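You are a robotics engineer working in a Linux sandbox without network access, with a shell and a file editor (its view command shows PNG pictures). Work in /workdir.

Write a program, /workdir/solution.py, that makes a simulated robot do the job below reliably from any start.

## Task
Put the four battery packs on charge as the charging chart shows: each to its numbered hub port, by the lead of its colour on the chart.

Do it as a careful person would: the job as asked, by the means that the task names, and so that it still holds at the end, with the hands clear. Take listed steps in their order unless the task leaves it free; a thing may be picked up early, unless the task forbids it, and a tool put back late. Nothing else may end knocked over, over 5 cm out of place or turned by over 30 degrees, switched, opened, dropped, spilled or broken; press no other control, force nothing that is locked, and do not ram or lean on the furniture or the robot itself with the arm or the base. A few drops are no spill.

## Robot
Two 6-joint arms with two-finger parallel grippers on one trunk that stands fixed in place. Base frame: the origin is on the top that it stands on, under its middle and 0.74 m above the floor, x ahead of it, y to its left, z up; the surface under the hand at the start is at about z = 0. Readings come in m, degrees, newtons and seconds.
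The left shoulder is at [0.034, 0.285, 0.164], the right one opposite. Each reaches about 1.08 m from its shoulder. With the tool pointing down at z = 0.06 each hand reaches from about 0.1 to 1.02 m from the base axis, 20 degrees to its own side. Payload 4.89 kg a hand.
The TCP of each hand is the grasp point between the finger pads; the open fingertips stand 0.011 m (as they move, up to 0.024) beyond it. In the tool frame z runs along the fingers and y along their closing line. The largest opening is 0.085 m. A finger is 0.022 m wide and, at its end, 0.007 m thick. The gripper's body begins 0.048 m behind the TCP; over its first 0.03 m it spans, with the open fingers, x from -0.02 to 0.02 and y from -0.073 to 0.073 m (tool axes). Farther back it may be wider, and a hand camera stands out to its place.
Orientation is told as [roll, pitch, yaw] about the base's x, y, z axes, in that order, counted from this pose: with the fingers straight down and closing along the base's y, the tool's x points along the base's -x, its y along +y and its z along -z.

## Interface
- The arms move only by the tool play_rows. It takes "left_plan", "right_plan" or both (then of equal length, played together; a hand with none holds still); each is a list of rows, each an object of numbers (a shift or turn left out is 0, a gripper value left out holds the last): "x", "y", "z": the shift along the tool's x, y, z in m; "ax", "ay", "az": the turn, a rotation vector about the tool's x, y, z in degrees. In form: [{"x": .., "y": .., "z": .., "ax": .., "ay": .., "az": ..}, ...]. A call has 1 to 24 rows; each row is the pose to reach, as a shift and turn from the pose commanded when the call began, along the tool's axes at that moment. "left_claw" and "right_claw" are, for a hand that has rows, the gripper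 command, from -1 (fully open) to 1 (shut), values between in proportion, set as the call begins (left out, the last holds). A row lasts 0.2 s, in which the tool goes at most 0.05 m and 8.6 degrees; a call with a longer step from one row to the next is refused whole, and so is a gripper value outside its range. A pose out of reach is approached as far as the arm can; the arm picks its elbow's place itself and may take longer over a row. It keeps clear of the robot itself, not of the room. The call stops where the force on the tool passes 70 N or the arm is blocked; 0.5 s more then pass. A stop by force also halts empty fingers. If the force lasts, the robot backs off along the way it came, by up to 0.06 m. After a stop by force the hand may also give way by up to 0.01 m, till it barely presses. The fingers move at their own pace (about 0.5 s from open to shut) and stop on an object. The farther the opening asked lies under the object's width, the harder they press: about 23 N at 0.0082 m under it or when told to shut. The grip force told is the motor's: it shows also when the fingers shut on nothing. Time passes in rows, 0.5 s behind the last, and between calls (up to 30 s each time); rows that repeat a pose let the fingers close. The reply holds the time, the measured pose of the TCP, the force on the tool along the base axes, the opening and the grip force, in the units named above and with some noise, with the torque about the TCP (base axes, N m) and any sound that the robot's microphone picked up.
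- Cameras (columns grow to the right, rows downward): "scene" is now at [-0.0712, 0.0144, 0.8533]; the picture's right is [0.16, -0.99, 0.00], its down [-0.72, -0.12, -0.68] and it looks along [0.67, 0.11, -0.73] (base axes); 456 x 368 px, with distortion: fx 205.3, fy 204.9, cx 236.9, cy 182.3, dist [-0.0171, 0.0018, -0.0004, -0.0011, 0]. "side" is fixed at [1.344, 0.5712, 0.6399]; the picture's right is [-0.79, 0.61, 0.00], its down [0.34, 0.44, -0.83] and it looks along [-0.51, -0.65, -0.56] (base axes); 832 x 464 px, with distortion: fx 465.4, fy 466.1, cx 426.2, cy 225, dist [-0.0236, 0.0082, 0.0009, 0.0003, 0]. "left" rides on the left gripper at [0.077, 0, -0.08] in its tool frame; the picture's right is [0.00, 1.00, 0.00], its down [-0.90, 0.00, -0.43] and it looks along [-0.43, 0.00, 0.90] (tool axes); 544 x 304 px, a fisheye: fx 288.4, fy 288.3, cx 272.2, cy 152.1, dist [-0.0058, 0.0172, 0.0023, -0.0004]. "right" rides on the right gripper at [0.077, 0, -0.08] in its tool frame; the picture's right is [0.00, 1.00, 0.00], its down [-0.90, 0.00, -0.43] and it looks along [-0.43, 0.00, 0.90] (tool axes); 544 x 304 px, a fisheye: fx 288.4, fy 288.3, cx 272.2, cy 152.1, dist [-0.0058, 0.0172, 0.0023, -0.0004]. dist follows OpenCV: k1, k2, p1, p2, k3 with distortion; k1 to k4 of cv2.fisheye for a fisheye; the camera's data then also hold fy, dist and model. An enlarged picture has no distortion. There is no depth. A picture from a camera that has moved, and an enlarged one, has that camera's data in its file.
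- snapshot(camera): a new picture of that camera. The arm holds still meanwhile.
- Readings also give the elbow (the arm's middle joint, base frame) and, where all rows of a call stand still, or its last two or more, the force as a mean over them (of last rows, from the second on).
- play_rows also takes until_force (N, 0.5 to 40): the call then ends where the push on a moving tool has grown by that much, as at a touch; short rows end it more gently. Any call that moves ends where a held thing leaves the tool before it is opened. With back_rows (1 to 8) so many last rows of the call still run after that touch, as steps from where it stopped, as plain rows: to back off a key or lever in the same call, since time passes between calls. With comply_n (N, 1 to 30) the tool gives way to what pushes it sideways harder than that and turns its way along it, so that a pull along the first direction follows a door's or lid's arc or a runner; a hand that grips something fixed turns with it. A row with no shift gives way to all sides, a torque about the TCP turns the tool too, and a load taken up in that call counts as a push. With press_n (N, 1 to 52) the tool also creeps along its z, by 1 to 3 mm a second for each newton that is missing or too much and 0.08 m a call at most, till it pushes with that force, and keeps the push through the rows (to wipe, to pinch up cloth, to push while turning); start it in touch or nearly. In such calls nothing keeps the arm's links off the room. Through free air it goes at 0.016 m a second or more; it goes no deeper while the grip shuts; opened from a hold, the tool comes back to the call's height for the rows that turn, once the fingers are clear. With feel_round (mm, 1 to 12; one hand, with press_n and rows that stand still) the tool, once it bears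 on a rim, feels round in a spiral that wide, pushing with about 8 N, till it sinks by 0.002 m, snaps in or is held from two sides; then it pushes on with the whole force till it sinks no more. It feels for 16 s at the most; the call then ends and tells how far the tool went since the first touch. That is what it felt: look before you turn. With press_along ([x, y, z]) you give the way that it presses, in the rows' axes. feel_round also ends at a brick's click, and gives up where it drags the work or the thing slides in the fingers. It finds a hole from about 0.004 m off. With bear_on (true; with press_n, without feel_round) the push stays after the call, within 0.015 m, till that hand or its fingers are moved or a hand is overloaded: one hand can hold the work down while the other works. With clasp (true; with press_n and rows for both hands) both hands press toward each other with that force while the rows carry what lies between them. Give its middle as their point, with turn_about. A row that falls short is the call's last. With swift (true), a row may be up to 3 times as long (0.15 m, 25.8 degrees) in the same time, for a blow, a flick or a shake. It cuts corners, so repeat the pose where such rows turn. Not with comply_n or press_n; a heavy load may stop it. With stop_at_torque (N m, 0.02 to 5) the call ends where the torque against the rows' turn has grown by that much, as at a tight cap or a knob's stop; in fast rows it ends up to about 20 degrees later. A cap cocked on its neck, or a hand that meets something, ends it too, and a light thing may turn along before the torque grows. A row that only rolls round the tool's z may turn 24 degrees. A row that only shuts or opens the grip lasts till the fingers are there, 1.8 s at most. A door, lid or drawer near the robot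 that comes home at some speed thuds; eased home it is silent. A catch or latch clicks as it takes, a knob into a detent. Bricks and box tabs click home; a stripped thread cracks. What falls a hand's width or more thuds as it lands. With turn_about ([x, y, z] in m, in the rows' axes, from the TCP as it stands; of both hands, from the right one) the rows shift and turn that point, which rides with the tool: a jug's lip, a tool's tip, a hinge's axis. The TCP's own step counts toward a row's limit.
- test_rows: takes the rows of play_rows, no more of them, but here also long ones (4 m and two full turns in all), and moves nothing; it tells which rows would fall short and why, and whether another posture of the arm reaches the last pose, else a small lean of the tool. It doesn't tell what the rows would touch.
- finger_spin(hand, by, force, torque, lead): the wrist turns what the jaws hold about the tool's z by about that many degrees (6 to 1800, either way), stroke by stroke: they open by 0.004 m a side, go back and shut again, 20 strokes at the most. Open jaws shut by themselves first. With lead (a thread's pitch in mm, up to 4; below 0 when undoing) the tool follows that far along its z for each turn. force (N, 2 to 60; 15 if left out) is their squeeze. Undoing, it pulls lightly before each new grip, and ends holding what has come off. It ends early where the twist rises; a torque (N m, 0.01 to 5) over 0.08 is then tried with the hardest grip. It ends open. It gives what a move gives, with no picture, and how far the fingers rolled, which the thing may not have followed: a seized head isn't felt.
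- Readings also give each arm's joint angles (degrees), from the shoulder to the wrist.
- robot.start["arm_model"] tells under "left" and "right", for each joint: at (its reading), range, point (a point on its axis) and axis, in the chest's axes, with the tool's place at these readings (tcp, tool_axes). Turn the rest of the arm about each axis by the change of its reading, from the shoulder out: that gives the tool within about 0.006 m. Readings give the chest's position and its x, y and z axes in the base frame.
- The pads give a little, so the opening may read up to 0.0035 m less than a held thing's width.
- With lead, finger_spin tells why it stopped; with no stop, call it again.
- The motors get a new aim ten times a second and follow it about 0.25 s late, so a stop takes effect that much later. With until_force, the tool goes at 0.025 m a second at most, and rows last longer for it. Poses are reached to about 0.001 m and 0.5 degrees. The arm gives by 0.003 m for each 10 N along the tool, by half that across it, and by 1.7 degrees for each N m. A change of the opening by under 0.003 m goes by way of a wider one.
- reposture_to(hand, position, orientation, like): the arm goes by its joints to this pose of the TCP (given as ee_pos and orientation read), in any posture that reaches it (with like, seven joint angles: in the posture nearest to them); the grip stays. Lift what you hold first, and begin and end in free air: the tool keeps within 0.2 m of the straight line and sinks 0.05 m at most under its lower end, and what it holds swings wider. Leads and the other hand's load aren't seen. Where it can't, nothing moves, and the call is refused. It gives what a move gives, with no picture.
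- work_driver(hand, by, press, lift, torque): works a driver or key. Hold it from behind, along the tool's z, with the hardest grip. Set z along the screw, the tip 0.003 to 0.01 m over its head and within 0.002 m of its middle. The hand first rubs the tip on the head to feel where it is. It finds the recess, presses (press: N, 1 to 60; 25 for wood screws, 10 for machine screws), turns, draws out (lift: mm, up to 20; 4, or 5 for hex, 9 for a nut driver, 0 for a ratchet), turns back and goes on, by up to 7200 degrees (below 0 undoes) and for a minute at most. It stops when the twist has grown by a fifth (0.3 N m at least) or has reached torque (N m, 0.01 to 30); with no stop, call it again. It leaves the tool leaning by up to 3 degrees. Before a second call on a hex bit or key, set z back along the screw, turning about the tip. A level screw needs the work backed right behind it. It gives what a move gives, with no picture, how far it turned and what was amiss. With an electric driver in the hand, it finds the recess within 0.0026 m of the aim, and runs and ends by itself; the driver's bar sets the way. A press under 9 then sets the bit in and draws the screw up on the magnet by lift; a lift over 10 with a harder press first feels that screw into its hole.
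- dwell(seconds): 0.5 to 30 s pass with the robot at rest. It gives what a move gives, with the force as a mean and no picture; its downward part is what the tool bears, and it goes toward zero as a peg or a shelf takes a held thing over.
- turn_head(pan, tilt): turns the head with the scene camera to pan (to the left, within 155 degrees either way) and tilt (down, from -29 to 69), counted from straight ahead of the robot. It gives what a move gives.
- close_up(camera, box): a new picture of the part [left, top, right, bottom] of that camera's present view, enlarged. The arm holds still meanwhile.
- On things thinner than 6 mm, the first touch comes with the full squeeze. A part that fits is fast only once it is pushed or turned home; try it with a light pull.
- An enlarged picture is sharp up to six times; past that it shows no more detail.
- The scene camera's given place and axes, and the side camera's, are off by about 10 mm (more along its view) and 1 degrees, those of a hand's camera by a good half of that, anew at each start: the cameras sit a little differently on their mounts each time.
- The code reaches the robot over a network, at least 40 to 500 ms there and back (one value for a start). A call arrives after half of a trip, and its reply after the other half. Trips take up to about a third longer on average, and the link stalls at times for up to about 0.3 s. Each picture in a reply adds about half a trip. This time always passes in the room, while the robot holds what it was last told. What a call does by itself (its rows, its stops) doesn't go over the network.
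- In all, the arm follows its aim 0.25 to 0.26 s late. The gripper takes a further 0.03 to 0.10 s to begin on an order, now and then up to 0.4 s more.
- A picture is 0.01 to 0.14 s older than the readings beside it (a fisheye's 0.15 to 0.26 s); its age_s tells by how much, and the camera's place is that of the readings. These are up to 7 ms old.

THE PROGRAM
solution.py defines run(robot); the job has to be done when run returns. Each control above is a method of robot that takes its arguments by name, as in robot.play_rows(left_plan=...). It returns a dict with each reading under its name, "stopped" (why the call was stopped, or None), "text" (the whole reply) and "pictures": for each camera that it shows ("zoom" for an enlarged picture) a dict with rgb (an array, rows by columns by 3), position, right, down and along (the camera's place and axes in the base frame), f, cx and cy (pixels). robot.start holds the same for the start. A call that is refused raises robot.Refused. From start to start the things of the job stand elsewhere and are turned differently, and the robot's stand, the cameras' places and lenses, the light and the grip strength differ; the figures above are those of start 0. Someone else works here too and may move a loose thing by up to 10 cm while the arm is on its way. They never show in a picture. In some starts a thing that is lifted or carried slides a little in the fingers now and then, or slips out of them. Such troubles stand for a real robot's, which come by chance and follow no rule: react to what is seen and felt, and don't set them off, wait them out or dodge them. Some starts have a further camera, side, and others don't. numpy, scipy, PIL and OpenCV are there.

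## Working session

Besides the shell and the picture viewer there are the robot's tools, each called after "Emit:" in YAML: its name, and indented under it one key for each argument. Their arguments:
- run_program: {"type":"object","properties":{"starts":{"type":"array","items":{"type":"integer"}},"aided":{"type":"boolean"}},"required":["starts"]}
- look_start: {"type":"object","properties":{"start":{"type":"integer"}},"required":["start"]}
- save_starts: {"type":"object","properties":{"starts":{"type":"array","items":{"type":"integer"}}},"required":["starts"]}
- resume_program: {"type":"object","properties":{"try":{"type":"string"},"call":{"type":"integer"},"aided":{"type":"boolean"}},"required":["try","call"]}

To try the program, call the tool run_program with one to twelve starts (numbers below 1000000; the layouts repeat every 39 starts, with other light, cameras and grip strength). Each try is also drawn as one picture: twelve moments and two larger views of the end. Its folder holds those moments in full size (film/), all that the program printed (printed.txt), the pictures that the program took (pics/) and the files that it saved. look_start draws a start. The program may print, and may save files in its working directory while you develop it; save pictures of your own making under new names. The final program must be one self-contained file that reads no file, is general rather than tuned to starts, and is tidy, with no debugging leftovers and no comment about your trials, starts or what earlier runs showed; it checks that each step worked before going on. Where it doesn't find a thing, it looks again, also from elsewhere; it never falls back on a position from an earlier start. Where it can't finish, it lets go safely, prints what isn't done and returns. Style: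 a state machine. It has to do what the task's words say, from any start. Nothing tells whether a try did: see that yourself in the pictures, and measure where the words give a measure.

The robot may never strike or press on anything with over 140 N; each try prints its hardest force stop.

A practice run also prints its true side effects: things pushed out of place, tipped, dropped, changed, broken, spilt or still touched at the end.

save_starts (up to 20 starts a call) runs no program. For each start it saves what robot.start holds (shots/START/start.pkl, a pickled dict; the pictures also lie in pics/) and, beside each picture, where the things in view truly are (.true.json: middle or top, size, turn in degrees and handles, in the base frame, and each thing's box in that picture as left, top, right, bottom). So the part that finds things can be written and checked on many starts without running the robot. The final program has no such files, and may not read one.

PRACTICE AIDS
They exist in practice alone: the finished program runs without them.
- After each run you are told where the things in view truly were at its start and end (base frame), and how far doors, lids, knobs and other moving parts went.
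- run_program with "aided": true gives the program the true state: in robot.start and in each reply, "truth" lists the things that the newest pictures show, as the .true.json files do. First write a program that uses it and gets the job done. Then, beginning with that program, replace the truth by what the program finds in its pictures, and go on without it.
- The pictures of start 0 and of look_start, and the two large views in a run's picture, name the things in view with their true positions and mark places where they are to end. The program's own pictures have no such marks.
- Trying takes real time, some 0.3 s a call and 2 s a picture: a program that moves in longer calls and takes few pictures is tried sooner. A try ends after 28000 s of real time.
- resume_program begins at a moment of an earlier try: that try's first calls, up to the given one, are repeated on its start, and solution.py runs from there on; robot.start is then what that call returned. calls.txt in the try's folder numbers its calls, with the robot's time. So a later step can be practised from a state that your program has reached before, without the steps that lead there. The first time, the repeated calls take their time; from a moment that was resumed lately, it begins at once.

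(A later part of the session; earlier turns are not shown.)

```bash
cd /workdir && cat tmp/glyphs.txt && ls dev tmp runs shots/0 shots/0/pics && cat dev/e1.py
```

```text
[[-9.3, 8.9, 696.3, 722.7], [-9.4, 9.1, 695.2, 722.2], [-8.7, 9.7, 695.5, 722.3], [-8.6, 9.8, 695.5, 722.4]]
[[-10.1, 8.5, 696.4, 722.8], [-10.1, 8.6, 695.3, 722.2], [-9.6, 9.0, 695.7, 722.4], [-9.5, 9.0, 695.6, 722.5]]
[[-9.9, 8.5, 696.4, 722.8], [-9.8, 8.6, 695.3, 722.3], [-9.4, 8.8, 695.7, 722.3], [-9.6, 9.0, 695.7, 722.5]]
[[-10.5, 10.2, 696.5, 722.8], [-10.5, 10.3, 695.2, 722.1], [-10.6, 10.3, 695.5, 722.3], [-10.6, 10.4, 695.6, 722.4]]
[[-9.4, 9.3, 696.4, 722.8], [-9.4, 9.4, 695.3, 722.0], [-9.5, 9.3, 695.5, 722.1], [-9.5, 9.1, 695.8, 722.4]]
[[-9.0, 9.0, 696.3, 722.8], [-9.0, 9.2, 695.3, 722.0], [-9.6, 9.1, 695.5, 721.9], [-9.7, 8.7, 695.8, 722.4]]
[[-18.6, 17.9, 675.7, 714.4], [-18.4, 18.3, 675.7, 714.4]]
[[-16.7, 16.8, 676.0, 713.8]]
[[-18.5, 17.6, 675.2, 714.7], [-18.5, 17.9, 675.7, 714.9]]
[[-16.7, 17.8, 675.8, 714.5], [-16.8, 17.9, 676.0, 714.5]]
.......+++...... ......++++...... ......++++...... .........+++.... ...++++++++++... ......++++......
.....+####...... ....#######+.... ....#######+.... ........####+... ..+##########... ....+######+....
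...+######...... ...#########+... ...#########+... .......#####+... ..+##########... ...+########+...
..+#######...... ..+####++####... ..####+++####... ......+#####+... ..+###+++++++... ...####++####...
..###++###...... ..####...+###+.. ..###+...+###+.. ......######+... ..+###.......... ..+###+...##+...
..++..+###...... ..+++.....###+.. ..+++.....###+.. .....###+###+... ..+###.......... ..####..........
......+###...... .........+###+.. .........+###... ....+##+.###+... ..+###.++++..... ..###+..........
......+###...... .........####... .......++####... ....###..###+... ..##########+... ..###++####+....
......+###...... ........####+... ......#####+.... ...###+..###+... ..###########... ..###########...
......+###...... .......#####.... ......#####+.... ..+##+...###+... ..#####++#####.. ..#####++####+..
......+###...... ......#####..... ......#######... ..###....###+... ..++++....####.. ..####...+####..
......+###...... ....+####+...... .........+###+.. .+##+++.+####+.. ..........+###.. ..###+....####..
......+###...... ...+####+....... ..........####.. .##############. ..........+###.. ..###+....+###..
......+###...... ...####+........ ..###.....####.. .##############. ..+##.....####.. ..####....####..
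......+###...... ..####+......... .+###+...+####.. .++++++++####++. ..####...+####.. ..+###+..+###+..
..++++#####+++.. .+###########+.. ..#####+#####+.. .........###+... ..###########+.. ...##########+..
..############.. .+############.. ..+##########... .........###+... ...#########+... ....########+...
..############.. .+############.. ....#######+.... .........###+... ....+######+.... .....+#####+....
....+.++.+.++... ...+.++++++++... ......+++....... ..........+..... ................ ................
................ ................ ................ ................ ................ ................
.........+++......... ..................... ........+++++........ .....................
........#####........ ..+###########+...... .....+#########+..... ..+##########+.......
.......+#####+....... ..+#############+.... ....+############+... ..+#############.....
.......#######....... ..#####+++++#####+... ...+#####++++#####+.. ..+####+++#######....
......+###+###....... ..####.......+###+... ..+####+......+####.. ..+###......+#####...
......####.###+...... ..+###........####... ..####+........####.. ..+###+.......####+..
......###+.+###...... ..####........####... ..####..........+.... ..####+.......+####..
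.....+###..+###+..... ..####.......+###+... .+####............... ..+###.........####..
.....####...###+..... ..+###++++++####+.... .+###+............... ..+###.........####+.
.....###+...+###..... ..+############+..... .+###+............... ..+###+........+###+.
....+###....+###+.... ..##############+.... .+###+............... ..####+........####+.
....####....+####.... ..+###+.....++####... .+###+............... ..####+........####+.
...+#############.... ..+###........+###+.. .+###+............... ..####+........####..
...##############+... ..####.........####.. .+####..........+.... ..+###+.......+####..
...###############... ..+###.........####.. ..####+........+###.. ..+###+.......####+..
..+####.......####+.. ..+###.........####.. ..+####+......+####.. ..+###+......#####...
..####+.......+###+.. ..+###+......+####+.. ...#####++..++####+.. ..####++++++#####+...
..####.........####.. ..+###############... ....##############... ..##############+....
.+####.........####+. ..+#############+.... .....###########+.... ..#############+.....
.+###..........+###+. ..+++++++++++++...... ......++######+...... ..+#########++.......
..................... ..................... ..................... .....................
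dev:
cal.py
e1.py
kin.py
lib0.py
mont.py

runs:
003_start0
004_start0
005_start0
006_start0
007_start0
008_start0

shots/0:
pics
start.pkl

shots/0/pics:
000_left.json
000_left.png
000_left.true.json
000_right.json
000_right.png
000_right.true.json
000_scene.json
000_scene.png
000_scene.true.json
000_side.json
000_side.png
000_side.true.json

tmp:
G.pkl
a.png
b.png
c.png
glyphs.txt
m.py
m.txt
m2.py
m_left.npy
m_right.npy
side0.png
sides0.png
sides12.png
sides24.png
sides36.png
t.py
def run(robot):
    b=Bot(robot); h='right'
    def sh(tag):
        l=b.last; print(tag,l[h+'_ee_pos'],l[h+'_orientation'],'F',l[h+'_wrist_force'],l[h+'_ft_torque'],l[h+'_finger_gap'],l['stopped'],extra(l))
    b.goto('left',[0.62,0.4,0.36],G(0,0))
    b.goto(h,[0.45,-0.15,0.47],G(0,0))
    b.goto(h,[0.25,-0.08,0.47],G(0,-20)); b.call('dwell',seconds=0.5); sh('look'); print(b.last['right_joint angles']); b.snap(h,'a')
    R=Rot.from_euler('y',30,degrees=True).as_matrix()@G(90,0)
    top=np.array([0.235,-0.05,0.262])
    b.goto(h,top-R[:,2]*0.10,R); b.call('dwell',seconds=0.5); sh('above'); print(b.last['right_joint angles']); b.snap(h,'b')
    b.goto(h,top+R[:,2]*0.012,R,left_claw=None) if 0 else b.goto(h,top+R[:,2]*0.012,R); sh('at'); b.snap(h,'c')
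    for c in (0.4,0.7,1):
        rel(b,h,[0,0,0],right_claw=c); sh('claw')
    b.snap(h,'d'); b.snap('scene','s0')
    for i in range(4):
        rel(b,h,[0,0.03,0],3); sh('slide')
    b.snap('scene','s1'); b.snap('side','t1')
    rel(b,h,[0,-0.12,0],12); sh('back')
    rel(b,h,[0,0,0],right_claw=0); sh('open')
    b.goto(h,top-R[:,2]*0.10,R)
    b.goto(h,[0.25,-0.08,0.47],G(0,-20),right_claw=-1); b.call('dwell',seconds=0.5); b.snap(h,'e')
```

View /workdir/start0/pics/000_side.png

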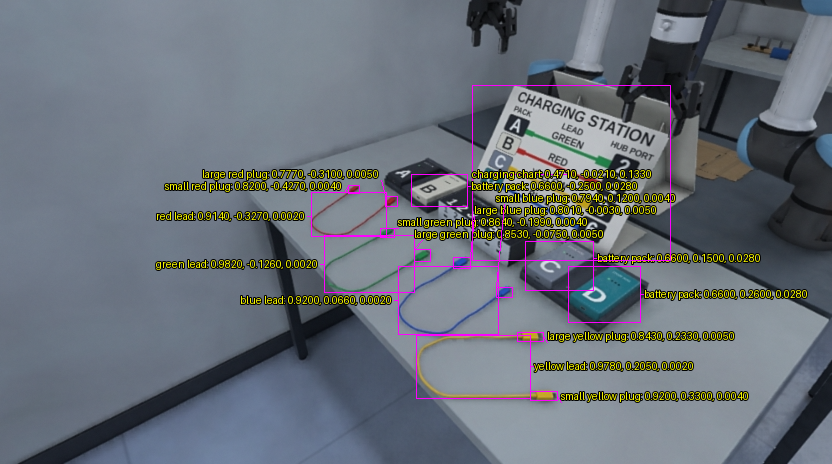

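View /workdir/start0/pics/000_scene.png

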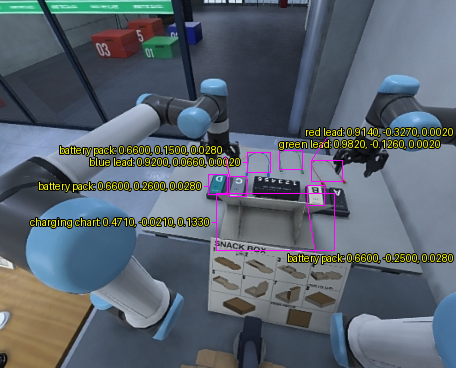

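```bash
cd /workdir && python3 -c "
import json
d=json.load(open('shots/0/pics/000_side.true.json'))
print(json.dumps(d)[:4000])
"; cat dev/mont.py; python3 dev/mont.py 3 runs/005_start0/x_left{0,1,2,3,4,5,6,70,71,8,9}.png runs/004_start0/x_g.png
```

```text
{"time_s": 0.0, "things": [{"name": "green lead", "centre": [0.982, -0.126, 0.002], "corners": [[1.047, -0.166, 0.002], [1.037, -0.074, 0.002], [0.874, -0.074, 0.005], [0.883, -0.197, 0.004]], "top_z": 0.005, "box": [324, 235, 414, 292]}, {"name": "large green plug", "centre": [0.853, -0.075, 0.005], "size": [0.016, 0.009, 0.046], "yaw": 95.0, "tilt": 90, "foot_top_z": [0.0, 0.009], "box": [414, 249, 430, 261]}, {"name": "small green plug", "centre": [0.864, -0.199, 0.004], "size": [0.013, 0.009, 0.042], "yaw": 95.0, "tilt": 90, "foot_top_z": [0.0, 0.009], "box": [380, 228, 394, 237]}, {"name": "red lead", "centre": [0.914, -0.327, 0.002], "corners": [[0.987, -0.348, 0.002], [0.958, -0.263, 0.002], [0.797, -0.303, 0.005], [0.837, -0.42, 0.004]], "top_z": 0.005, "box": [311, 192, 386, 236]}, {"name": "large red plug", "centre": [0.777, -0.31, 0.005], "size": [0.016, 0.009, 0.046], "yaw": 110.0, "tilt": 90, "foot_top_z": [0.0, 0.009], "box": [385, 196, 397, 206]}, {"name": "small red plug", "centre": [0.82, -0.427, 0.004], "size": [0.013, 0.009, 0.042], "yaw": 110.0, "tilt": 90, "foot_top_z": [0.0, 0.009], "box": [348, 185, 359, 193]}, {"name": "yellow lead", "centre": [0.978, 0.205, 0.002], "corners": [[1.052, 0.207, 0.002], [0.935, 0.319, 0.004], [0.859, 0.22, 0.005], [1.01, 0.133, 0.002]], "top_z": 0.005, "box": [416, 335, 530, 398]}, {"name": "large yellow plug", "centre": [0.843, 0.233, 0.005], "size": [0.016, 0.009, 0.046], "yaw": 52.0, "tilt": 90, "foot_top_z": [0.0, 0.009], "box": [517, 332, 543, 341]}, {"name":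 "small yellow plug", "centre": [0.92, 0.33, 0.004], "size": [0.013, 0.009, 0.042], "yaw": 52.0, "tilt": 90, "foot_top_z": [0.0, 0.009], "box": [530, 391, 557, 400]}, {"name": "blue lead", "centre": [0.92, 0.066, 0.002], "corners": [[0.989, 0.029, 0.002], [0.971, 0.119, 0.002], [0.812, 0.121, 0.004], [0.822, -0.002, 0.005]], "top_z": 0.005, "box": [398, 266, 498, 334]}, {"name": "large blue plug", "centre": [0.801, -0.003, 0.005], "size": [0.016, 0.009, 0.046], "yaw": 93.0, "tilt": 90, "foot_top_z": [0.0, 0.009], "box": [453, 257, 470, 268]}, {"name": "small blue plug", "centre": [0.794, 0.12, 0.004], "size": [0.013, 0.009, 0.042], "yaw": 93.0, "tilt": 90, "foot_top_z": [0.0, 0.009], "box": [496, 287, 512, 297]}, {"name": "battery pack", "centre": [0.66, 0.15, 0.028], "size": [0.068, 0.14, 0.026], "yaw": 90.0, "tilt": 0, "foot_top_z": [0.015, 0.041], "box": [525, 241, 593, 290]}, {"name": "charging chart", "centre": [0.471, -0.021, 0.133], "size": [0.42, 0.193, 0.265], "yaw": 92.0, "tilt": 0, "foot_top_z": [0.0, 0.265], "box": [472, 85, 670, 260]}, {"name": "battery pack", "centre": [0.66, 0.26, 0.028], "size": [0.068, 0.14, 0.026], "yaw": 90.0, "tilt": 0, "foot_top_z": [0.015, 0.041], "box": [568, 266, 640, 322]}, {"name": "battery pack", "centre": [0.66, -0.25, 0.028], "size": [0.068, 0.14, 0.026], "yaw": 90.0, "tilt": 0, "foot_top_z": [0.015, 0.041], "box": [411, 174, 467, 206]}]}
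import cv2,numpy as np,sys
def mont(ims,cols,out='tmp/a.png'):
    ims=[cv2.imread(i) if isinstance(i,str) else i for i in ims]
    rows=[]
    for k in range(0,len(ims),cols):
        r=ims[k:k+cols]; h=max(i.shape[0] for i in r)
        rows.append(np.hstack([cv2.copyMakeBorder(i,0,h-i.shape[0]+2,0,2,0) for i in r]))
    w=max(r.shape[1] for r in rows)
    cv2.imwrite(out,np.vstack([cv2.copyMakeBorder(r,0,0,0,w-r.shape[1],0) for r in rows]))
if __name__=='__main__': mont(sys.argv[2:],int(sys.argv[1]))
```

View /workdir/tmp/a.png

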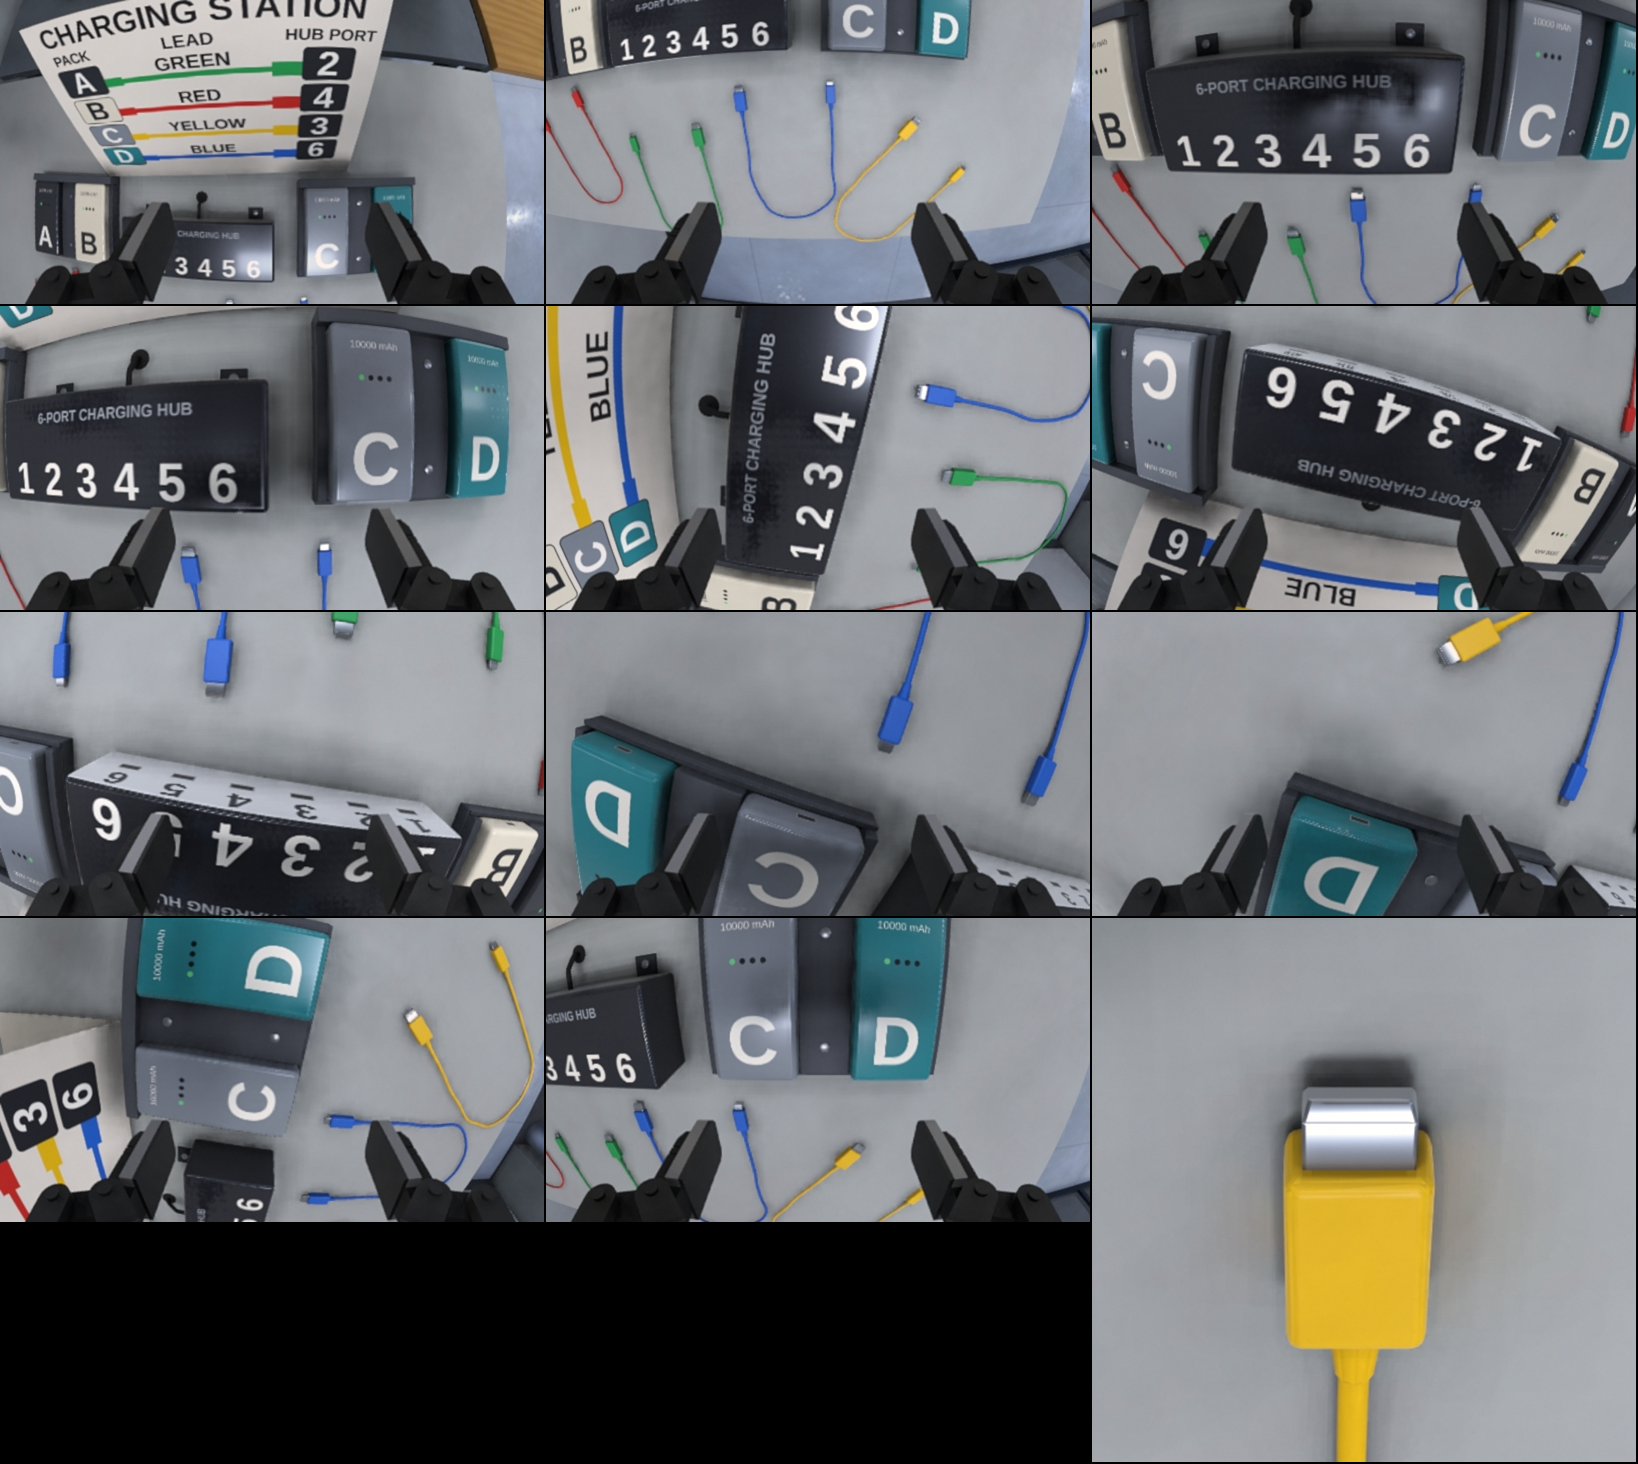

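```bash
cd /workdir && cat runs/005_start0/solution.py | sed -n '/def run/,$p'; cat runs/006_start0/solution.py | sed -n '/def run/,$p'; cat runs/006_start0/printed.txt | cut -c1-300; cat tmp/m.py tmp/m2.py | head -120
```

```text
def run(robot):
    b=Bot(robot)
    hy=-0.05
    def view(h,p,R,tag,fix=False):
        b.goto(h,p,R); 
        if fix:
            b.show(h,tag); b.goto(h,p,R); b.show(h,tag); b.goto(h,p,R); b.show(h,tag)
        b.call('dwell',seconds=0.5)
        return b.snap(h,h+tag)
    b.goto('left',[0.62,0.4,0.36],G(0,0))
    for h,sg in(('right',-1),('left',1)):
        view(h,[0.62,hy+0.03*sg,0.36],G(0,-42),'0')
        view(h,[0.78,hy+0.15*sg,0.30],G(0,0),'1')
        view(h,[0.70,hy+0.05*sg,0.16],G(0,0),'2',True)
        view(h,[0.72,hy+0.12*sg,0.14],G(0,-20),'3')
        view(h,[0.70,hy+0.0*sg,0.15],G(-80*sg,0),'4')
        view(h,[0.68,hy+0.03*sg,0.15],G(-165*sg,0),'5')
        p=view(h,[0.73,hy,0.09],G(-170*sg,-8),'6',True)
        for k,dy in enumerate((-0.055,0.0,0.055)):
            u=project(p,[0.72,hy+dy,0.03])[0]; b.snap(h,h+'6z%d'%k,[u[0]-55,u[1]-55,u[0]+55,u[1]+55])
        for k,dy in enumerate((0.2,0.31)):
            p=view(h,[0.74,hy+dy*sg,0.07],G(-160*sg,-8),'7%d'%k)
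            u=project(p,[0.73,hy+dy*sg,0.028])[0]; b.snap(h,h+'7z%d'%k,[u[0]-55,u[1]-55,u[0]+55,u[1]+55])
        view(h,[0.70,hy+0.25*sg,0.16],G(-80*sg,0),'8')
        view(h,[0.70,hy+0.25*sg,0.16],G(0,0),'9')
        b.goto(h,[0.62,0.4*sg,0.36],G(0,0))
def run(robot):
    b=Bot(robot); h='left'
    def rel(dw,n=1,hold=0,**k):
        p0,Ra=b.pose(h); d=Ra.T@np.array(dw)
        rows=[dict(zip('xyz',map(float,d*(i+1)/n))) for i in range(n)]
        return b.call('play_rows',**{h+'_plan':rows+rows[-1:]*hold},**k)
    b.goto(h,[0.75,0.1,0.15],G(3,10)); b.show(h,'a')
    for i in range(4): rel([0,0,0]); b.show(h,'still')
    for i in range(4): rel([0.001,0,0]); b.show(h,'+x1')
    for i in range(4): rel([-0.001,0,0]); b.show(h,'-x1')
    for i in range(6): rel([0,0.02*(-1)**i,0],2); b.show(h,'y20')
    for i in range(4): rel([0,0.02*(-1)**i,0],2,3); b.show(h,'y20hold')
    for c in(-0.5,0,0.2,0.4,0.6,0.8,0.3):
        rel([0,0,0],left_claw=c); b.show(h,'claw%g'%c)
    def grab(c,yaw,back):
        a=np.array([np.cos(np.radians(yaw)),np.sin(np.radians(yaw)),0])
        R=G(yaw,10); g=np.array(c)+back*a
        b.goto(h,g-R[:,2]*0.02+[0,0,0.03],R,left_claw=0.3); b.goto(h,g-R[:,2]*0.02+[0,0,0.02],R); b.show(h,'above')
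        r=rel([0,0,-0.025],10,until_force=3); b.show(h,'touch')
        rel([0,0,0.002]); b.show(h,'up')
        rel([0,0,0],left_claw=1); b.show(h,'shut')
        rel([0,0,0.03],2); b.show(h,'lift')
        b.snap(h,'held%d'%b.n,[222,170,322,270]); b.n+=1
        print([t for t in b.last['truth'] if 'blue plug' in t['name']])
    grab([0.801,-0.003,0.0045],3,0.009)
    b.goto(h,[0.775,0.04,0.045],G(0,10)); b.show(h,'pre')
    b.snap(h,'pre')
    r=rel([0,0,0]); b.show(h,'pre'); print([t for t in r['truth'] if 'blue plug' in t['name']])
    r=rel([-0.035,0,0],20,until_force=12); b.show(h,'push'); print([l for l in r['text'].split('\n') if not l.startswith(('left','right','chest','head'))])
    b.snap(h,'pushed')
    r=rel([0,0,0]); b.show(h,'pushed'); print([t for t in r['truth'] if 'blue plug' in t['name']])
a t 2.2 [0.7511, 0.0969, 0.1481] [0.1, -9.8, 2.8] F [0.4, 0.3, -0.2] T [0.01, 0.06, -0.02] gap 0.0851 0.0 None
still t 3.2 [0.7507, 0.0971, 0.1481] [0.0, -9.9, 2.8] F [0.2, 0.3, -0.2] T [-0.01, 0.0, -0.01] gap 0.0851 0.0 None
still t 4.1 [0.7507, 0.0971, 0.1481] [0.0, -9.9, 2.8] F [-0.2, -0.1, -0.5] T [-0.01, 0.01, -0.02] gap 0.0851 0.1 None
still t 5.0 [0.7507, 0.0971, 0.1481] [0.0, -9.9, 2.8] F [-0.3, 0.5, 0.7] T [-0.03, 0.05, 0.01] gap 0.0851 0.0 None
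still t 5.9 [0.7507, 0.0971, 0.1481] [0.0, -9.9, 2.8] F [0.2, 0.1, 1.0] T [-0.02, -0.02, -0.02] gap 0.0851 0.0 None
+x1 t 6.8 [0.7518, 0.0982, 0.1493] [0.0, -9.9, 2.8] F [0.6, 0.6, -0.1] T [-0.02, -0.02, 0.03] gap 0.0851 0.0 None
+x1 t 7.7 [0.7526, 0.0985, 0.1492] [0.0, -9.9, 2.8] F [0.4, 0.2, 0.3] T [-0.01, -0.01, 0.04] gap 0.0851 0.1 None
+x1 t 8.6 [0.7538, 0.0987, 0.1492] [0.0, -9.9, 2.8] F [0.2, 0.3, -0.6] T [-0.01, -0.01, 0.03] gap 0.0851 0.0 None
+x1 t 9.5 [0.7537, 0.0987, 0.1492] [0.0, -9.9, 2.8] F [0.2, -0.1, 0.5] T [-0.01, 0.02, 0.03] gap 0.0851 0.0 None
-x1 t 10.4 [0.7523, 0.0996, 0.1493] [0.0, -10.0, 2.8] F [0.2, 0.1, -0.8] T [0.01, 0.01, -0.04] gap 0.0851 0.0 None
-x1 t 11.3 [0.7514, 0.0992, 0.1492] [0.0, -9.9, 2.8] F [0.6, 0.5, 0.6] T [-0.02, -0.01, 0.0] gap 0.0851 0.0 None
-x1 t 12.2 [0.7506, 0.1, 0.149] [0.0, -9.9, 2.8] F [0.2, -0.2, 0.3] T [0.02, 0.02, 0.02] gap 0.0851 0.1 None
-x1 t 13.1 [0.7494, 0.0996, 0.1488] [0.0, -10.0, 2.8] F [-0.7, 0.6, -0.7] T [0.02, -0.04, -0.03] gap 0.0851 0.1 None
y20 t 14.2 [0.7497, 0.1207, 0.1492] [-0.1, -10.0, 2.8] F [-0.3, 1.0, 0.1] T [-0.03, -0.02, 0.03] gap 0.0851 0.0 None
y20 t 15.3 [0.7493, 0.0995, 0.15] [0.0, -9.9, 2.8] F [-0.6, -0.2, 1.6] T [-0.02, 0.01, 0.03] gap 0.0851 0.0 None
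y20 t 16.4 [0.7488, 0.1195, 0.1498] [-0.1, -10.0, 2.8] F [-1.2, -0.2, 0.6] T [0.0, -0.01, 0.01] gap 0.0851 0.0 None
y20 t 17.5 [0.749, 0.0987, 0.1508] [0.0, -9.9, 2.8] F [-0.6, 0.0, 0.7] T [-0.04, 0.0, 0.0] gap 0.0851 0.0 None
y20 t 18.8 [0.75, 0.1201, 0.1498] [0.0, -9.9, 2.8] F [0.5, 0.7, -0.4] T [0.0, 0.01, -0.04] gap 0.0851 0.0 None
y20 t 19.9 [0.7508, 0.1006, 0.1491] [0.0, -9.9, 2.8] F [-0.2, -0.1, 0.9] T [0.01, -0.01, 0.02] gap 0.0851 0.1 None
y20hold t 21.6 [0.7501, 0.1207, 0.1494] [0.0, -9.9, 2.8] F [0.4, 0.9, -0.2] T [0.04, -0.01, -0.01] gap 0.0851 0.0 None
y20hold t 23.3 [0.7507, 0.1005, 0.1497] [0.0, -9.9, 2.8] F [-0.5, 0.0, -0.2] T [0.0, 0.01, 0.01] gap 0.0851 0.0 None
y20hold t 25.0 [0.7505, 0.1211, 0.1515] [0.0, -9.9, 2.8] F [-0.7, 0.2, 0.5] T [-0.01, -0.02, 0.0] gap 0.0851 0.1 None
y20hold t 26.7 [0.7508, 0.1019, 0.1508] [0.0, -9.9, 2.8] F [1.0, -0.4, 0.0] T [0.02, -0.01, -0.01] gap 0.0851 0.0 None
claw-0.5 t 27.8 [0.7508, 0.1019, 0.1508] [0.0, -9.9, 2.8] F [-0.2, 0.3, 0.3] T [0.0, -0.02, -0.02] gap 0.0642 0.1 None
claw0 t 28.9 [0.7508, 0.1019, 0.1508] [0.0, -9.9, 2.8] F [-0.2, -0.1, 0.4] T [0.01, 0.04, 0.02] gap 0.0425 0.0 None
claw0.2 t 29.8 [0.7508, 0.1019, 0.1508] [0.0, -9.9, 2.8] F [0.0, 0.4, 0.6] T [0.02, 0.03, -0.01] gap 0.0347 0.1 None
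claw0.4 t 30.9 [0.7508, 0.1019, 0.1508] [0.0, -9.9, 2.8] F [-0.3, -0.8, -0.2] T [0.0, 0.0, 0.0] gap 0.0254 0.1 None
claw0.6 t 32.0 [0.7508, 0.1019, 0.1508] [0.0, -9.9, 2.8] F [0.4, 0.0, 1.1] T [0.01, 0.01, -0.02] gap 0.0173 0.1 None
claw0.8 t 33.1 [0.7508, 0.1019, 0.1508] [0.0, -9.9, 2.8] F [0.1, -0.1, 0.2] T [-0.01, 0.0, -0.03] gap 0.0083 0.1 None
claw0.3 t 34.2 [0.7508, 0.1019, 0.1508] [0.0, -9.9, 2.8] F [0.8, -0.4, 0.1] T [-0.01, 0.0, -0.04] gap 0.0297 0.1 None
above t 36.6 [0.8061, -0.0018, 0.0441] [-0.1, -10.1, 3.2] F [0.5, -0.4, -0.7] T [-0.04, 0.02, -0.03] gap 0.0297 0.1 None
touch t 39.4 [0.8059, -0.0022, 0.025] [0.0, -10.1, 3.1] F [-0.1, 0.0, 0.4] T [-0.02, -0.01, -0.02] gap 0.0297 0.1 stopped in row 10 (left hand): the force on the tool changed by as much as was asked; the commanded pose now lies on the row's line, as far along as the tool got
up t 40.2 [0.8056, -0.002, 0.0261] [-0.1, -10.2, 3.2] F [-0.2, -0.6, 0.0] T [-0.01, -0.01, 0.01] gap 0.0297 0.1 None
shut t 41.7 [0.8054, -0.0022, 0.0272] [-0.1, -10.2, 3.2] F [-0.8, 0.1, 0.9] T [-0.04, 0.01, -0.04] gap 0.0163 22.9 None
lift t 42.8 [0.8059, -0.0022, 0.057] [-0.1, -10.2, 3.2] F [-0.3, 0.5, 0.3] T [-0.01, 0.03, -0.01] gap 0.0163 22.4 None
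[{'name': 'large blue plug', 'centre': [0.801, -0.002, 0.035], 'size': [0.016, 0.009, 0.046], 'yaw': 92.0, 'tilt': 90, 'foot_top_z': [0.03, 0.039]}, {'name': 'small blue plug', 'centre': [0.794, 0.12, 0.004], 'size': [0.013, 0.009, 0.042], 'yaw': 93.0, 'tilt': 90, 'foot_top_z': [0.0, 0.009]}]
pre t 44.4 [0.7747, 0.0418, 0.0433] [0.2, -9.9, -0.2] F [-0.1, 0.4, 0.6] T [-0.01, 0.01, 0.01] gap 0.0163 22.5 None
pre t 45.6 [0.7747, 0.0418, 0.0432] [0.2, -9.9, -0.3] F [-0.4, -0.1, -0.2] T [-0.02, 0.01, 0.01] gap 0.0163 23.0 None
[{'name': 'large blue plug', 'centre': [0.77, 0.042, 0.021], 'size': [0.016, 0.009, 0.046], 'yaw': 89.0, 'tilt': 90, 'foot_top_z': [0.016, 0.026]}, {'name': 'small blue plug', 'centre': [0.794, 0.12, 0.004], 'size': [0.013, 0.009, 0.042], 'yaw': 93.0, 'tilt': 90, 'foot_top_z': [0.0, 0.009]}]
push t 49.2 [0.7573, 0.0408, 0.0447] [-0.2, -10.4, 0.1] F [2.2, -0.2, -0.5] T [-0.02, -0.03, 0.02] gap 0.0163 23.0 stopped in row 14 (left hand): the force on the tool changed by as much as was asked; the commanded pose now lies on the row's line, as far along as the tool got
['time_s: 49.2', "stopped in row 14 (left hand): the force on the tool changed by as much as was asked; the commanded pose now lies on the row's line, as far along as the tool got"]
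pushed t 50.4 [0.7573, 0.0409, 0.0445] [-0.2, -10.1, 0.1] F [4.4, 0.3, -0.4] T [0.0, -0.08, -0.03] gap 0.0163 22.6 None
[{'name': 'large blue plug', 'centre': [0.753, 0.041, 0.022], 'size': [0.016, 0.009, 0.046], 'yaw': 90.0, 'tilt': 90, 'foot_top_z': [0.017, 0.027]}, {'name': 'small blue plug', 'centre': [0.794, 0.12, 0.004], 'size': [0.013, 0.009, 0.042], 'yaw': 94.0, 'tilt': 90, 'foot_top_z': [0.0, 0.009]}]
import pickle,cv2,numpy as np,json,glob
def L(s): return pickle.load(open(f'shots/{s}/start.pkl','rb'))
for s in range(39):
    d=L(s)
    th={}
    for f in glob.glob(f'shots/{s}/pics/*.true.json'):
        for t in json.load(open(f))['things']:
            th[(t['name'],tuple(t['centre']))]=t
    print(s,list(d['pictures']),d['left_ee_pos'],d['right_ee_pos'],d['left_orientation'],d['head pan, tilt'],d['chest position'],d['pictures']['left']['f'],d['pictures']['left']['rgb'].shape)
    for k,t in sorted(th.items()):
        if 'lead' not in k[0]: print('    ',k,t.get('yaw'),t.get('foot_top_z'), t.get('size'))
d=L(0)
cv2.imwrite('tmp/side0.png',cv2.resize(d['pictures']['side']['rgb'][60:420,290:720,::-1],None,fx=3,fy=3,interpolation=cv2.INTER_CUBIC))
import pickle,cv2,numpy as np,json,glob
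def L(s): return pickle.load(open(f'shots/{s}/start.pkl','rb'))
for k in range(0,39,12):
    ims=[]
    for s in range(k,min(39,k+12)):
        d=L(s)
        p=d['pictures']['side']
        im=p['rgb'][:,:,::-1].copy()
        print(s,p['position'],im.shape, d['pictures']['left']['dist'], d['pictures']['left']['cx'])
        im=cv2.resize(im,(832,464))[:,150:750].copy()
        cv2.putText(im,str(s),(5,25),0,1,(0,0,255),2)
        ims.append(im)
    while len(ims)%3: ims.append(ims[0]*0)
    cv2.imwrite(f'tmp/sides{k}.png',np.vstack([np.hstack(ims[i:i+3]) for i in range(0,len(ims),3)]))
```

```bash
cd /workdir && cat > dev/truths.py <<'E'
import pickle,json,glob,numpy as np
def things(s):
    th={}
    for f in glob.glob(f'shots/{s}/pics/*.true.json'):
        for t in json.load(open(f))['things']:
            th[(t['name'],tuple(t['centre']))]=t
    return list(th.values())
if __name__=='__main__':
    for s in range(39):
        T=things(s); d=pickle.load(open(f'shots/{s}/start.pkl','rb'))
        packs=sorted(t['centre'][1] for t in T if t['name']=='battery pack')
        o=f"{s:2d} packs {packs} "
        for c in ('red','green','blue','yellow'):
            for z in ('large','small'):
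                t=[t for t in T if t['name']==f'{z} {c} plug']
                o+=f"{c[0]}{z[0].upper()}"+("(%.2f,%5.2f,%3d) "%(*t[0]['centre'][:2],t[0]['yaw']-90) if t else '(--) ')
        print(o)
E
python3 dev/truths.py; ls tmp/sides*
```

```text
 0 packs [-0.25, 0.15, 0.26] rL(0.78,-0.31, 20) rS(0.82,-0.43, 20) gL(0.85,-0.07,  5) gS(0.86,-0.20,  5) bL(0.80,-0.00,  3) bS(0.79, 0.12,  3) yL(0.84, 0.23,-38) yS(0.92, 0.33,-38) 
 1 packs [-0.36, -0.25, 0.26] rL(0.83,-0.30, 11) rS(0.86,-0.43, 11) gL(0.83,-0.04, 12) gS(0.86,-0.16, 12) bL(0.84, 0.02, 16) bS(0.81, 0.14, 16) yL(0.82, 0.23, 25) yS(0.77, 0.34, 25) 
 2 packs [-0.36, -0.25, 0.15] rL(0.83,-0.27,-17) rS(0.79,-0.38,-17) gL(0.88,-0.06,-25) gS(0.82,-0.18,-25) bL(0.86, 0.04, 30) bS(0.80, 0.14, 30) yL(0.87, 0.20, 15) yS(0.84, 0.32, 15) 
 3 packs [-0.36, -0.25, 0.15] rL(0.78,-0.27, -6) rS(0.78,-0.39, -5) gL(0.87,-0.11,-31) gS(0.81,-0.22,-28) bL(0.79,-0.03,-25) bS(0.84, 0.08,-25) yL(0.83, 0.25,-27) yS(0.89, 0.36,-27) 
 4 packs [-0.25, 0.15, 0.26] rL(0.86,-0.26,-20) rS(0.82,-0.38,-20) gL(0.81,-0.10, 37) gS(0.85,-0.21, 27) bL(0.91,-0.10, 42) bS(0.84, 0.04, 27) yL(0.80, 0.25, 16) yS(0.76, 0.37, 16) 
 5 packs [-0.25, 0.15, 0.26] rL(0.91,-0.24, -7) rS(0.90,-0.37, -7) gL(0.83,-0.05, -9) gS(0.81,-0.17, -9) bL(0.78, 0.05, -9) bS(0.79, 0.17, -9) yL(0.83, 0.25, 21) yS(0.78, 0.37, 21) 
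 6 packs [-0.36, -0.25, 0.15, 0.26] rL(0.86,-0.30, 21) rS(0.90,-0.42, 21) gL(0.80,-0.06, -2) gS(0.79,-0.19, -2) bL(0.83, 0.06, 17) bS(0.77, 0.18, 12) yL(0.88, 0.10, 16) yS(0.86, 0.22, 12) 
 7 packs [-0.25, 0.15, 0.26] rL(0.83,-0.35, 28) rS(0.88,-0.46, 28) gL(0.84,-0.10,-24) gS(0.79,-0.21,-24) bL(0.78, 0.06,-19) bS(0.82, 0.17,-19) yL(0.78, 0.26,  4) yS(0.77, 0.38,  4) 
 8 packs [-0.3, 0.1, 0.21] rL(0.92,-0.30, -5) rS(0.91,-0.42, -5) gL(0.87,-0.11, -1) gS(0.87,-0.23, -1) bL(0.88,-0.17, -3) bS(0.88,-0.05, -3) yL(0.78, 0.18,  3) yS(0.78, 0.30,  3) 
 9 packs [-0.36, -0.25, 0.15, 0.26] rL(0.97,-0.29,-40) rS(0.89,-0.39,-40) gL(0.80,-0.16,-11) gS(0.78,-0.28,-11) bL(0.79,-0.09,-29) bS(0.86, 0.02,-29) yL(0.93, 0.21, 35) yS(0.86, 0.31, 35) 
10 packs [-0.36, -0.25, 0.15, 0.26] rL(0.88,-0.31, -5) rS(0.87,-0.43, -5) gL(0.80,-0.13,-13) gS(0.77,-0.25,-13) bL(0.82,-0.08, 10) bS(0.80, 0.04, 10) yL(0.84, 0.09, -5) yS(0.85, 0.21, -5) 
11 packs [-0.36, -0.25, 0.15] rL(0.86,-0.34, -3) rS(0.86,-0.47, -3) gL(0.82,-0.14, -5) gS(0.81,-0.26, -5) bL(0.78,-0.03,-17) bS(0.82, 0.09,-17) yL(0.90, 0.21, 30) yS(0.84, 0.31, 30) 
12 packs [-0.3, 0.1, 0.21] rL(0.78,-0.30,  1) rS(0.79,-0.43,  1) gL(0.86,-0.13,  9) gS(0.88,-0.25, 10) bL(0.78,-0.13,-12) bS(0.80,-0.01,-15) yL(0.79, 0.15, 10) yS(0.77, 0.27, 10) 
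13 packs [-0.25, 0.15, 0.26] rL(0.81,-0.26, -8) rS(0.79,-0.38, -8) gL(0.85,-0.05, 27) gS(0.90,-0.16, 27) bL(0.82, 0.03,-24) bS(0.87, 0.14,-23) yL(0.90, 0.08, 22) yS(0.86, 0.20, 17) 
14 packs [-0.25, 0.15, 0.26] rL(0.80,-0.35,  1) rS(0.80,-0.48,  1) gL(0.84,-0.05, 14) gS(0.87,-0.17, 19) bL(0.82,-0.12,-17) bS(0.85,-0.00,-18) yL(0.83, 0.25,  7) yS(0.81, 0.38,  7) 
15 packs [-0.36, -0.25, 0.15, 0.26] rL(0.85,-0.34, 25) rS(0.90,-0.45, 25) gL(0.83,-0.12,-10) gS(0.81,-0.25,-10) bL(0.81,-0.03,-26) bS(0.87, 0.08,-26) yL(0.78, 0.25,-16) yS(0.81, 0.37,-16) 
16 packs [-0.31, -0.2, 0.2, 0.31] rL(0.81,-0.28,-22) rS(0.77,-0.40,-22) gL(0.84,-0.02,  3) gS(0.84,-0.14,  3) bL(0.82, 0.05, -1) bS(0.82, 0.17, -1) yL(0.81, 0.30, 29) yS(0.75, 0.41, 29) 
17 packs [-0.36, -0.25, 0.26] rL(0.83,-0.32, 28) rS(0.89,-0.43, 28) gL(0.87,-0.07,-11) gS(0.85,-0.20,-11) bL(0.81,-0.01, -1) bS(0.81, 0.12, -1) yL(0.93, 0.22, 30) yS(0.87, 0.33, 30) 
18 packs [-0.25, 0.15, 0.26] rL(0.79,-0.36,-17) rS(0.76,-0.48,-17) gL(0.89,-0.04,-14) gS(0.86,-0.16,-15) bL(0.82,-0.07, -3) bS(0.82, 0.06,  0) yL(0.80, 0.26,-30) yS(0.86, 0.36,-30) 
19 packs [-0.36, -0.25, 0.15, 0.26] rL(0.86,-0.30,-11) rS(0.83,-0.42,-11) gL(0.88,-0.05,  0) gS(0.88,-0.18,  0) bL(0.79,-0.06,-33) bS(0.85, 0.04,-33) yL(0.92, 0.23, 31) yS(0.85, 0.33, 31) 
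20 packs [-0.36, -0.25, 0.15, 0.26] rL(0.84,-0.33, -2) rS(0.83,-0.45, -2) gL(0.80,-0.14, -7) gS(0.79,-0.26, -7) bL(0.81,-0.02,-13) bS(0.84, 0.10,-13) yL(0.81, 0.21,  3) yS(0.81, 0.33,  3) 
21 packs [-0.26, -0.15, 0.25, 0.36] rL(0.81,-0.26,  9) rS(0.83,-0.38,  9) gL(0.78,-0.04, 23) gS(0.83,-0.16, 23) bL(0.78, 0.10, -1) bS(0.78, 0.22, -1) yL(0.78, 0.36,-29) yS(0.84, 0.47,-29) 
22 packs [-0.25, 0.15, 0.26] rL(0.78,-0.36, 14) rS(0.81,-0.48, 14) gL(0.86,-0.13,-19) gS(0.82,-0.25,-19) bL(0.91,-0.02, 34) bS(0.84, 0.09, 34) yL(0.81, 0.25,  6) yS(0.80, 0.37,  6) 
23 packs [-0.25, 0.15, 0.26] rL(0.80,-0.31, 25) rS(0.85,-0.43, 25) gL(0.82,-0.05, 34) gS(0.89,-0.15, 33) bL(0.79, 0.01,-20) bS(0.83, 0.13,-18) yL(0.89, 0.18,-26) yS(0.95, 0.30,-26) 
24 packs [-0.36, -0.25, 0.15, 0.26] rL(0.96,-0.30,-34) rS(0.89,-0.41,-34) gL(0.82,-0.12, 19) gS(0.86,-0.24, 19) bL(0.88, 0.04, 32) bS(0.78, 0.13, 35) yL(0.89, 0.09, 20) yS(0.84, 0.20, 23) 
25 packs [-0.36, -0.25, 0.15] rL(0.83,-0.34, 29) rS(0.89,-0.45, 29) gL(0.85,-0.07,-23) gS(0.80,-0.18,-23) bL(0.85,-0.01, -7) bS(0.86, 0.12, -7) yL(0.81, 0.16, 13) yS(0.78, 0.28, 13) 
26 packs [-0.25, 0.15, 0.26] rL(0.86,-0.32,  8) rS(0.87,-0.45,  8) gL(0.83,-0.11,-13) gS(0.80,-0.23,-13) bL(0.82,-0.01,-27) bS(0.87, 0.10,-27) yL(0.88, 0.23, 15) yS(0.85, 0.35, 15) 
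27 packs [-0.36, -0.25, 0.15, 0.26] rL(0.85,-0.35, -1) rS(0.85,-0.47, -1) gL(0.86,-0.05, 11) gS(0.89,-0.17, 11) bL(0.78,-0.05,-20) bS(0.83, 0.07,-20) yL(0.86, 0.19,-37) yS(0.93, 0.29,-37) 
28 packs [-0.3, 0.1, 0.21] rL(0.84,-0.34, -5) rS(0.83,-0.46, -5) gL(0.83,-0.09, 14) gS(0.86,-0.21, 16) bL(0.78,-0.04,-16) bS(0.81, 0.08,-19) yL(0.85, 0.17, 25) yS(0.80, 0.28, 25) 
29 packs [-0.36, -0.25, 0.15, 0.26] rL(0.82,-0.36,-20) rS(0.78,-0.48,-20) gL(0.85,-0.08, 17) gS(0.89,-0.20, 17) bL(0.78,-0.01, -6) bS(0.79, 0.11, -6) yL(0.77, 0.27, 14) yS(0.74, 0.39, 14) 
30 packs [-0.36, -0.25, 0.15] rL(0.91,-0.26, 22) rS(0.96,-0.37, 22) gL(0.80,-0.06, 31) gS(0.87,-0.17, 31) bL(0.80, 0.07,  9) bS(0.80, 0.20, 13) yL(0.77, 0.26,-15) yS(0.81, 0.38,-19) 
31 packs [-0.36, 0.15, 0.26] rL(0.81,-0.31,  3) rS(0.81,-0.43,  3) gL(0.88,-0.04,  2) gS(0.88,-0.17,  2) bL(0.86,-0.00,  2) bS(0.86, 0.12,  3) yL(0.80, 0.20,-38) yS(0.88, 0.29,-38) 
32 packs [-0.3, 0.1, 0.21] rL(0.82,-0.38, 34) rS(0.89,-0.49, 34) gL(0.82,-0.14, 44) gS(0.89,-0.24, 42) bL(0.81,-0.03,-27) bS(0.87, 0.09,-27) yL(0.93, 0.13, 16) yS(0.90, 0.25, 16) 
33 packs [-0.25, 0.15, 0.26] rL(0.83,-0.29, -1) rS(0.83,-0.41, -1) gL(0.82,-0.07, 39) gS(0.90,-0.15, 37) bL(0.79, 0.06,-34) bS(0.86, 0.16,-33) yL(0.79, 0.21,-14) yS(0.82, 0.33,-14) 
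34 packs [-0.25, 0.15, 0.26] rL(0.87,-0.34,-12) rS(0.84,-0.46,-12) gL(0.83,-0.10,-17) gS(0.79,-0.22,-17) bL(0.83, 0.04,  3) bS(0.82, 0.16,  3) yL(0.86, 0.23, 10) yS(0.84, 0.35, 10) 
35 packs [-0.36, -0.25, 0.15] rL(0.88,-0.29, 23) rS(0.88,-0.41, 26) gL(0.81,-0.13, -5) gS(0.81,-0.25, -2) bL(0.86,-0.07, 37) bS(0.79, 0.03, 37) yL(0.82, 0.23,-18) yS(0.86, 0.35,-18) 
36 packs [-0.36, -0.25, 0.26] rL(0.88,-0.31,-19) rS(0.84,-0.43,-19) gL(0.81,-0.05, 13) gS(0.84,-0.17, 13) bL(0.79,-0.01, -5) bS(0.80, 0.12, -5) yL(0.83, 0.17, -8) yS(0.84, 0.29, -8) 
37 packs [-0.26, -0.15, 0.25] rL(0.87,-0.16, -6) rS(0.85,-0.28, -6) gL(0.80,-0.00,  6) gS(0.81,-0.12,  6) bL(0.83, 0.12,-35) bS(0.87, 0.17,-16) yL(0.81, 0.30,  1) yS(0.81, 0.43,  1) 
38 packs [-0.36, -0.25, 0.15] rL(0.79,-0.38,-23) rS(0.74,-0.49,-23) gL(0.82,-0.05, 17) gS(0.86,-0.17, 17) bL(0.90,-0.02, 30) bS(0.84, 0.09, 30) yL(0.84, 0.20, 16) yS(0.80, 0.32, 16) 
tmp/sides0.png
tmp/sides12.png
tmp/sides24.png
tmp/sides36.png
```

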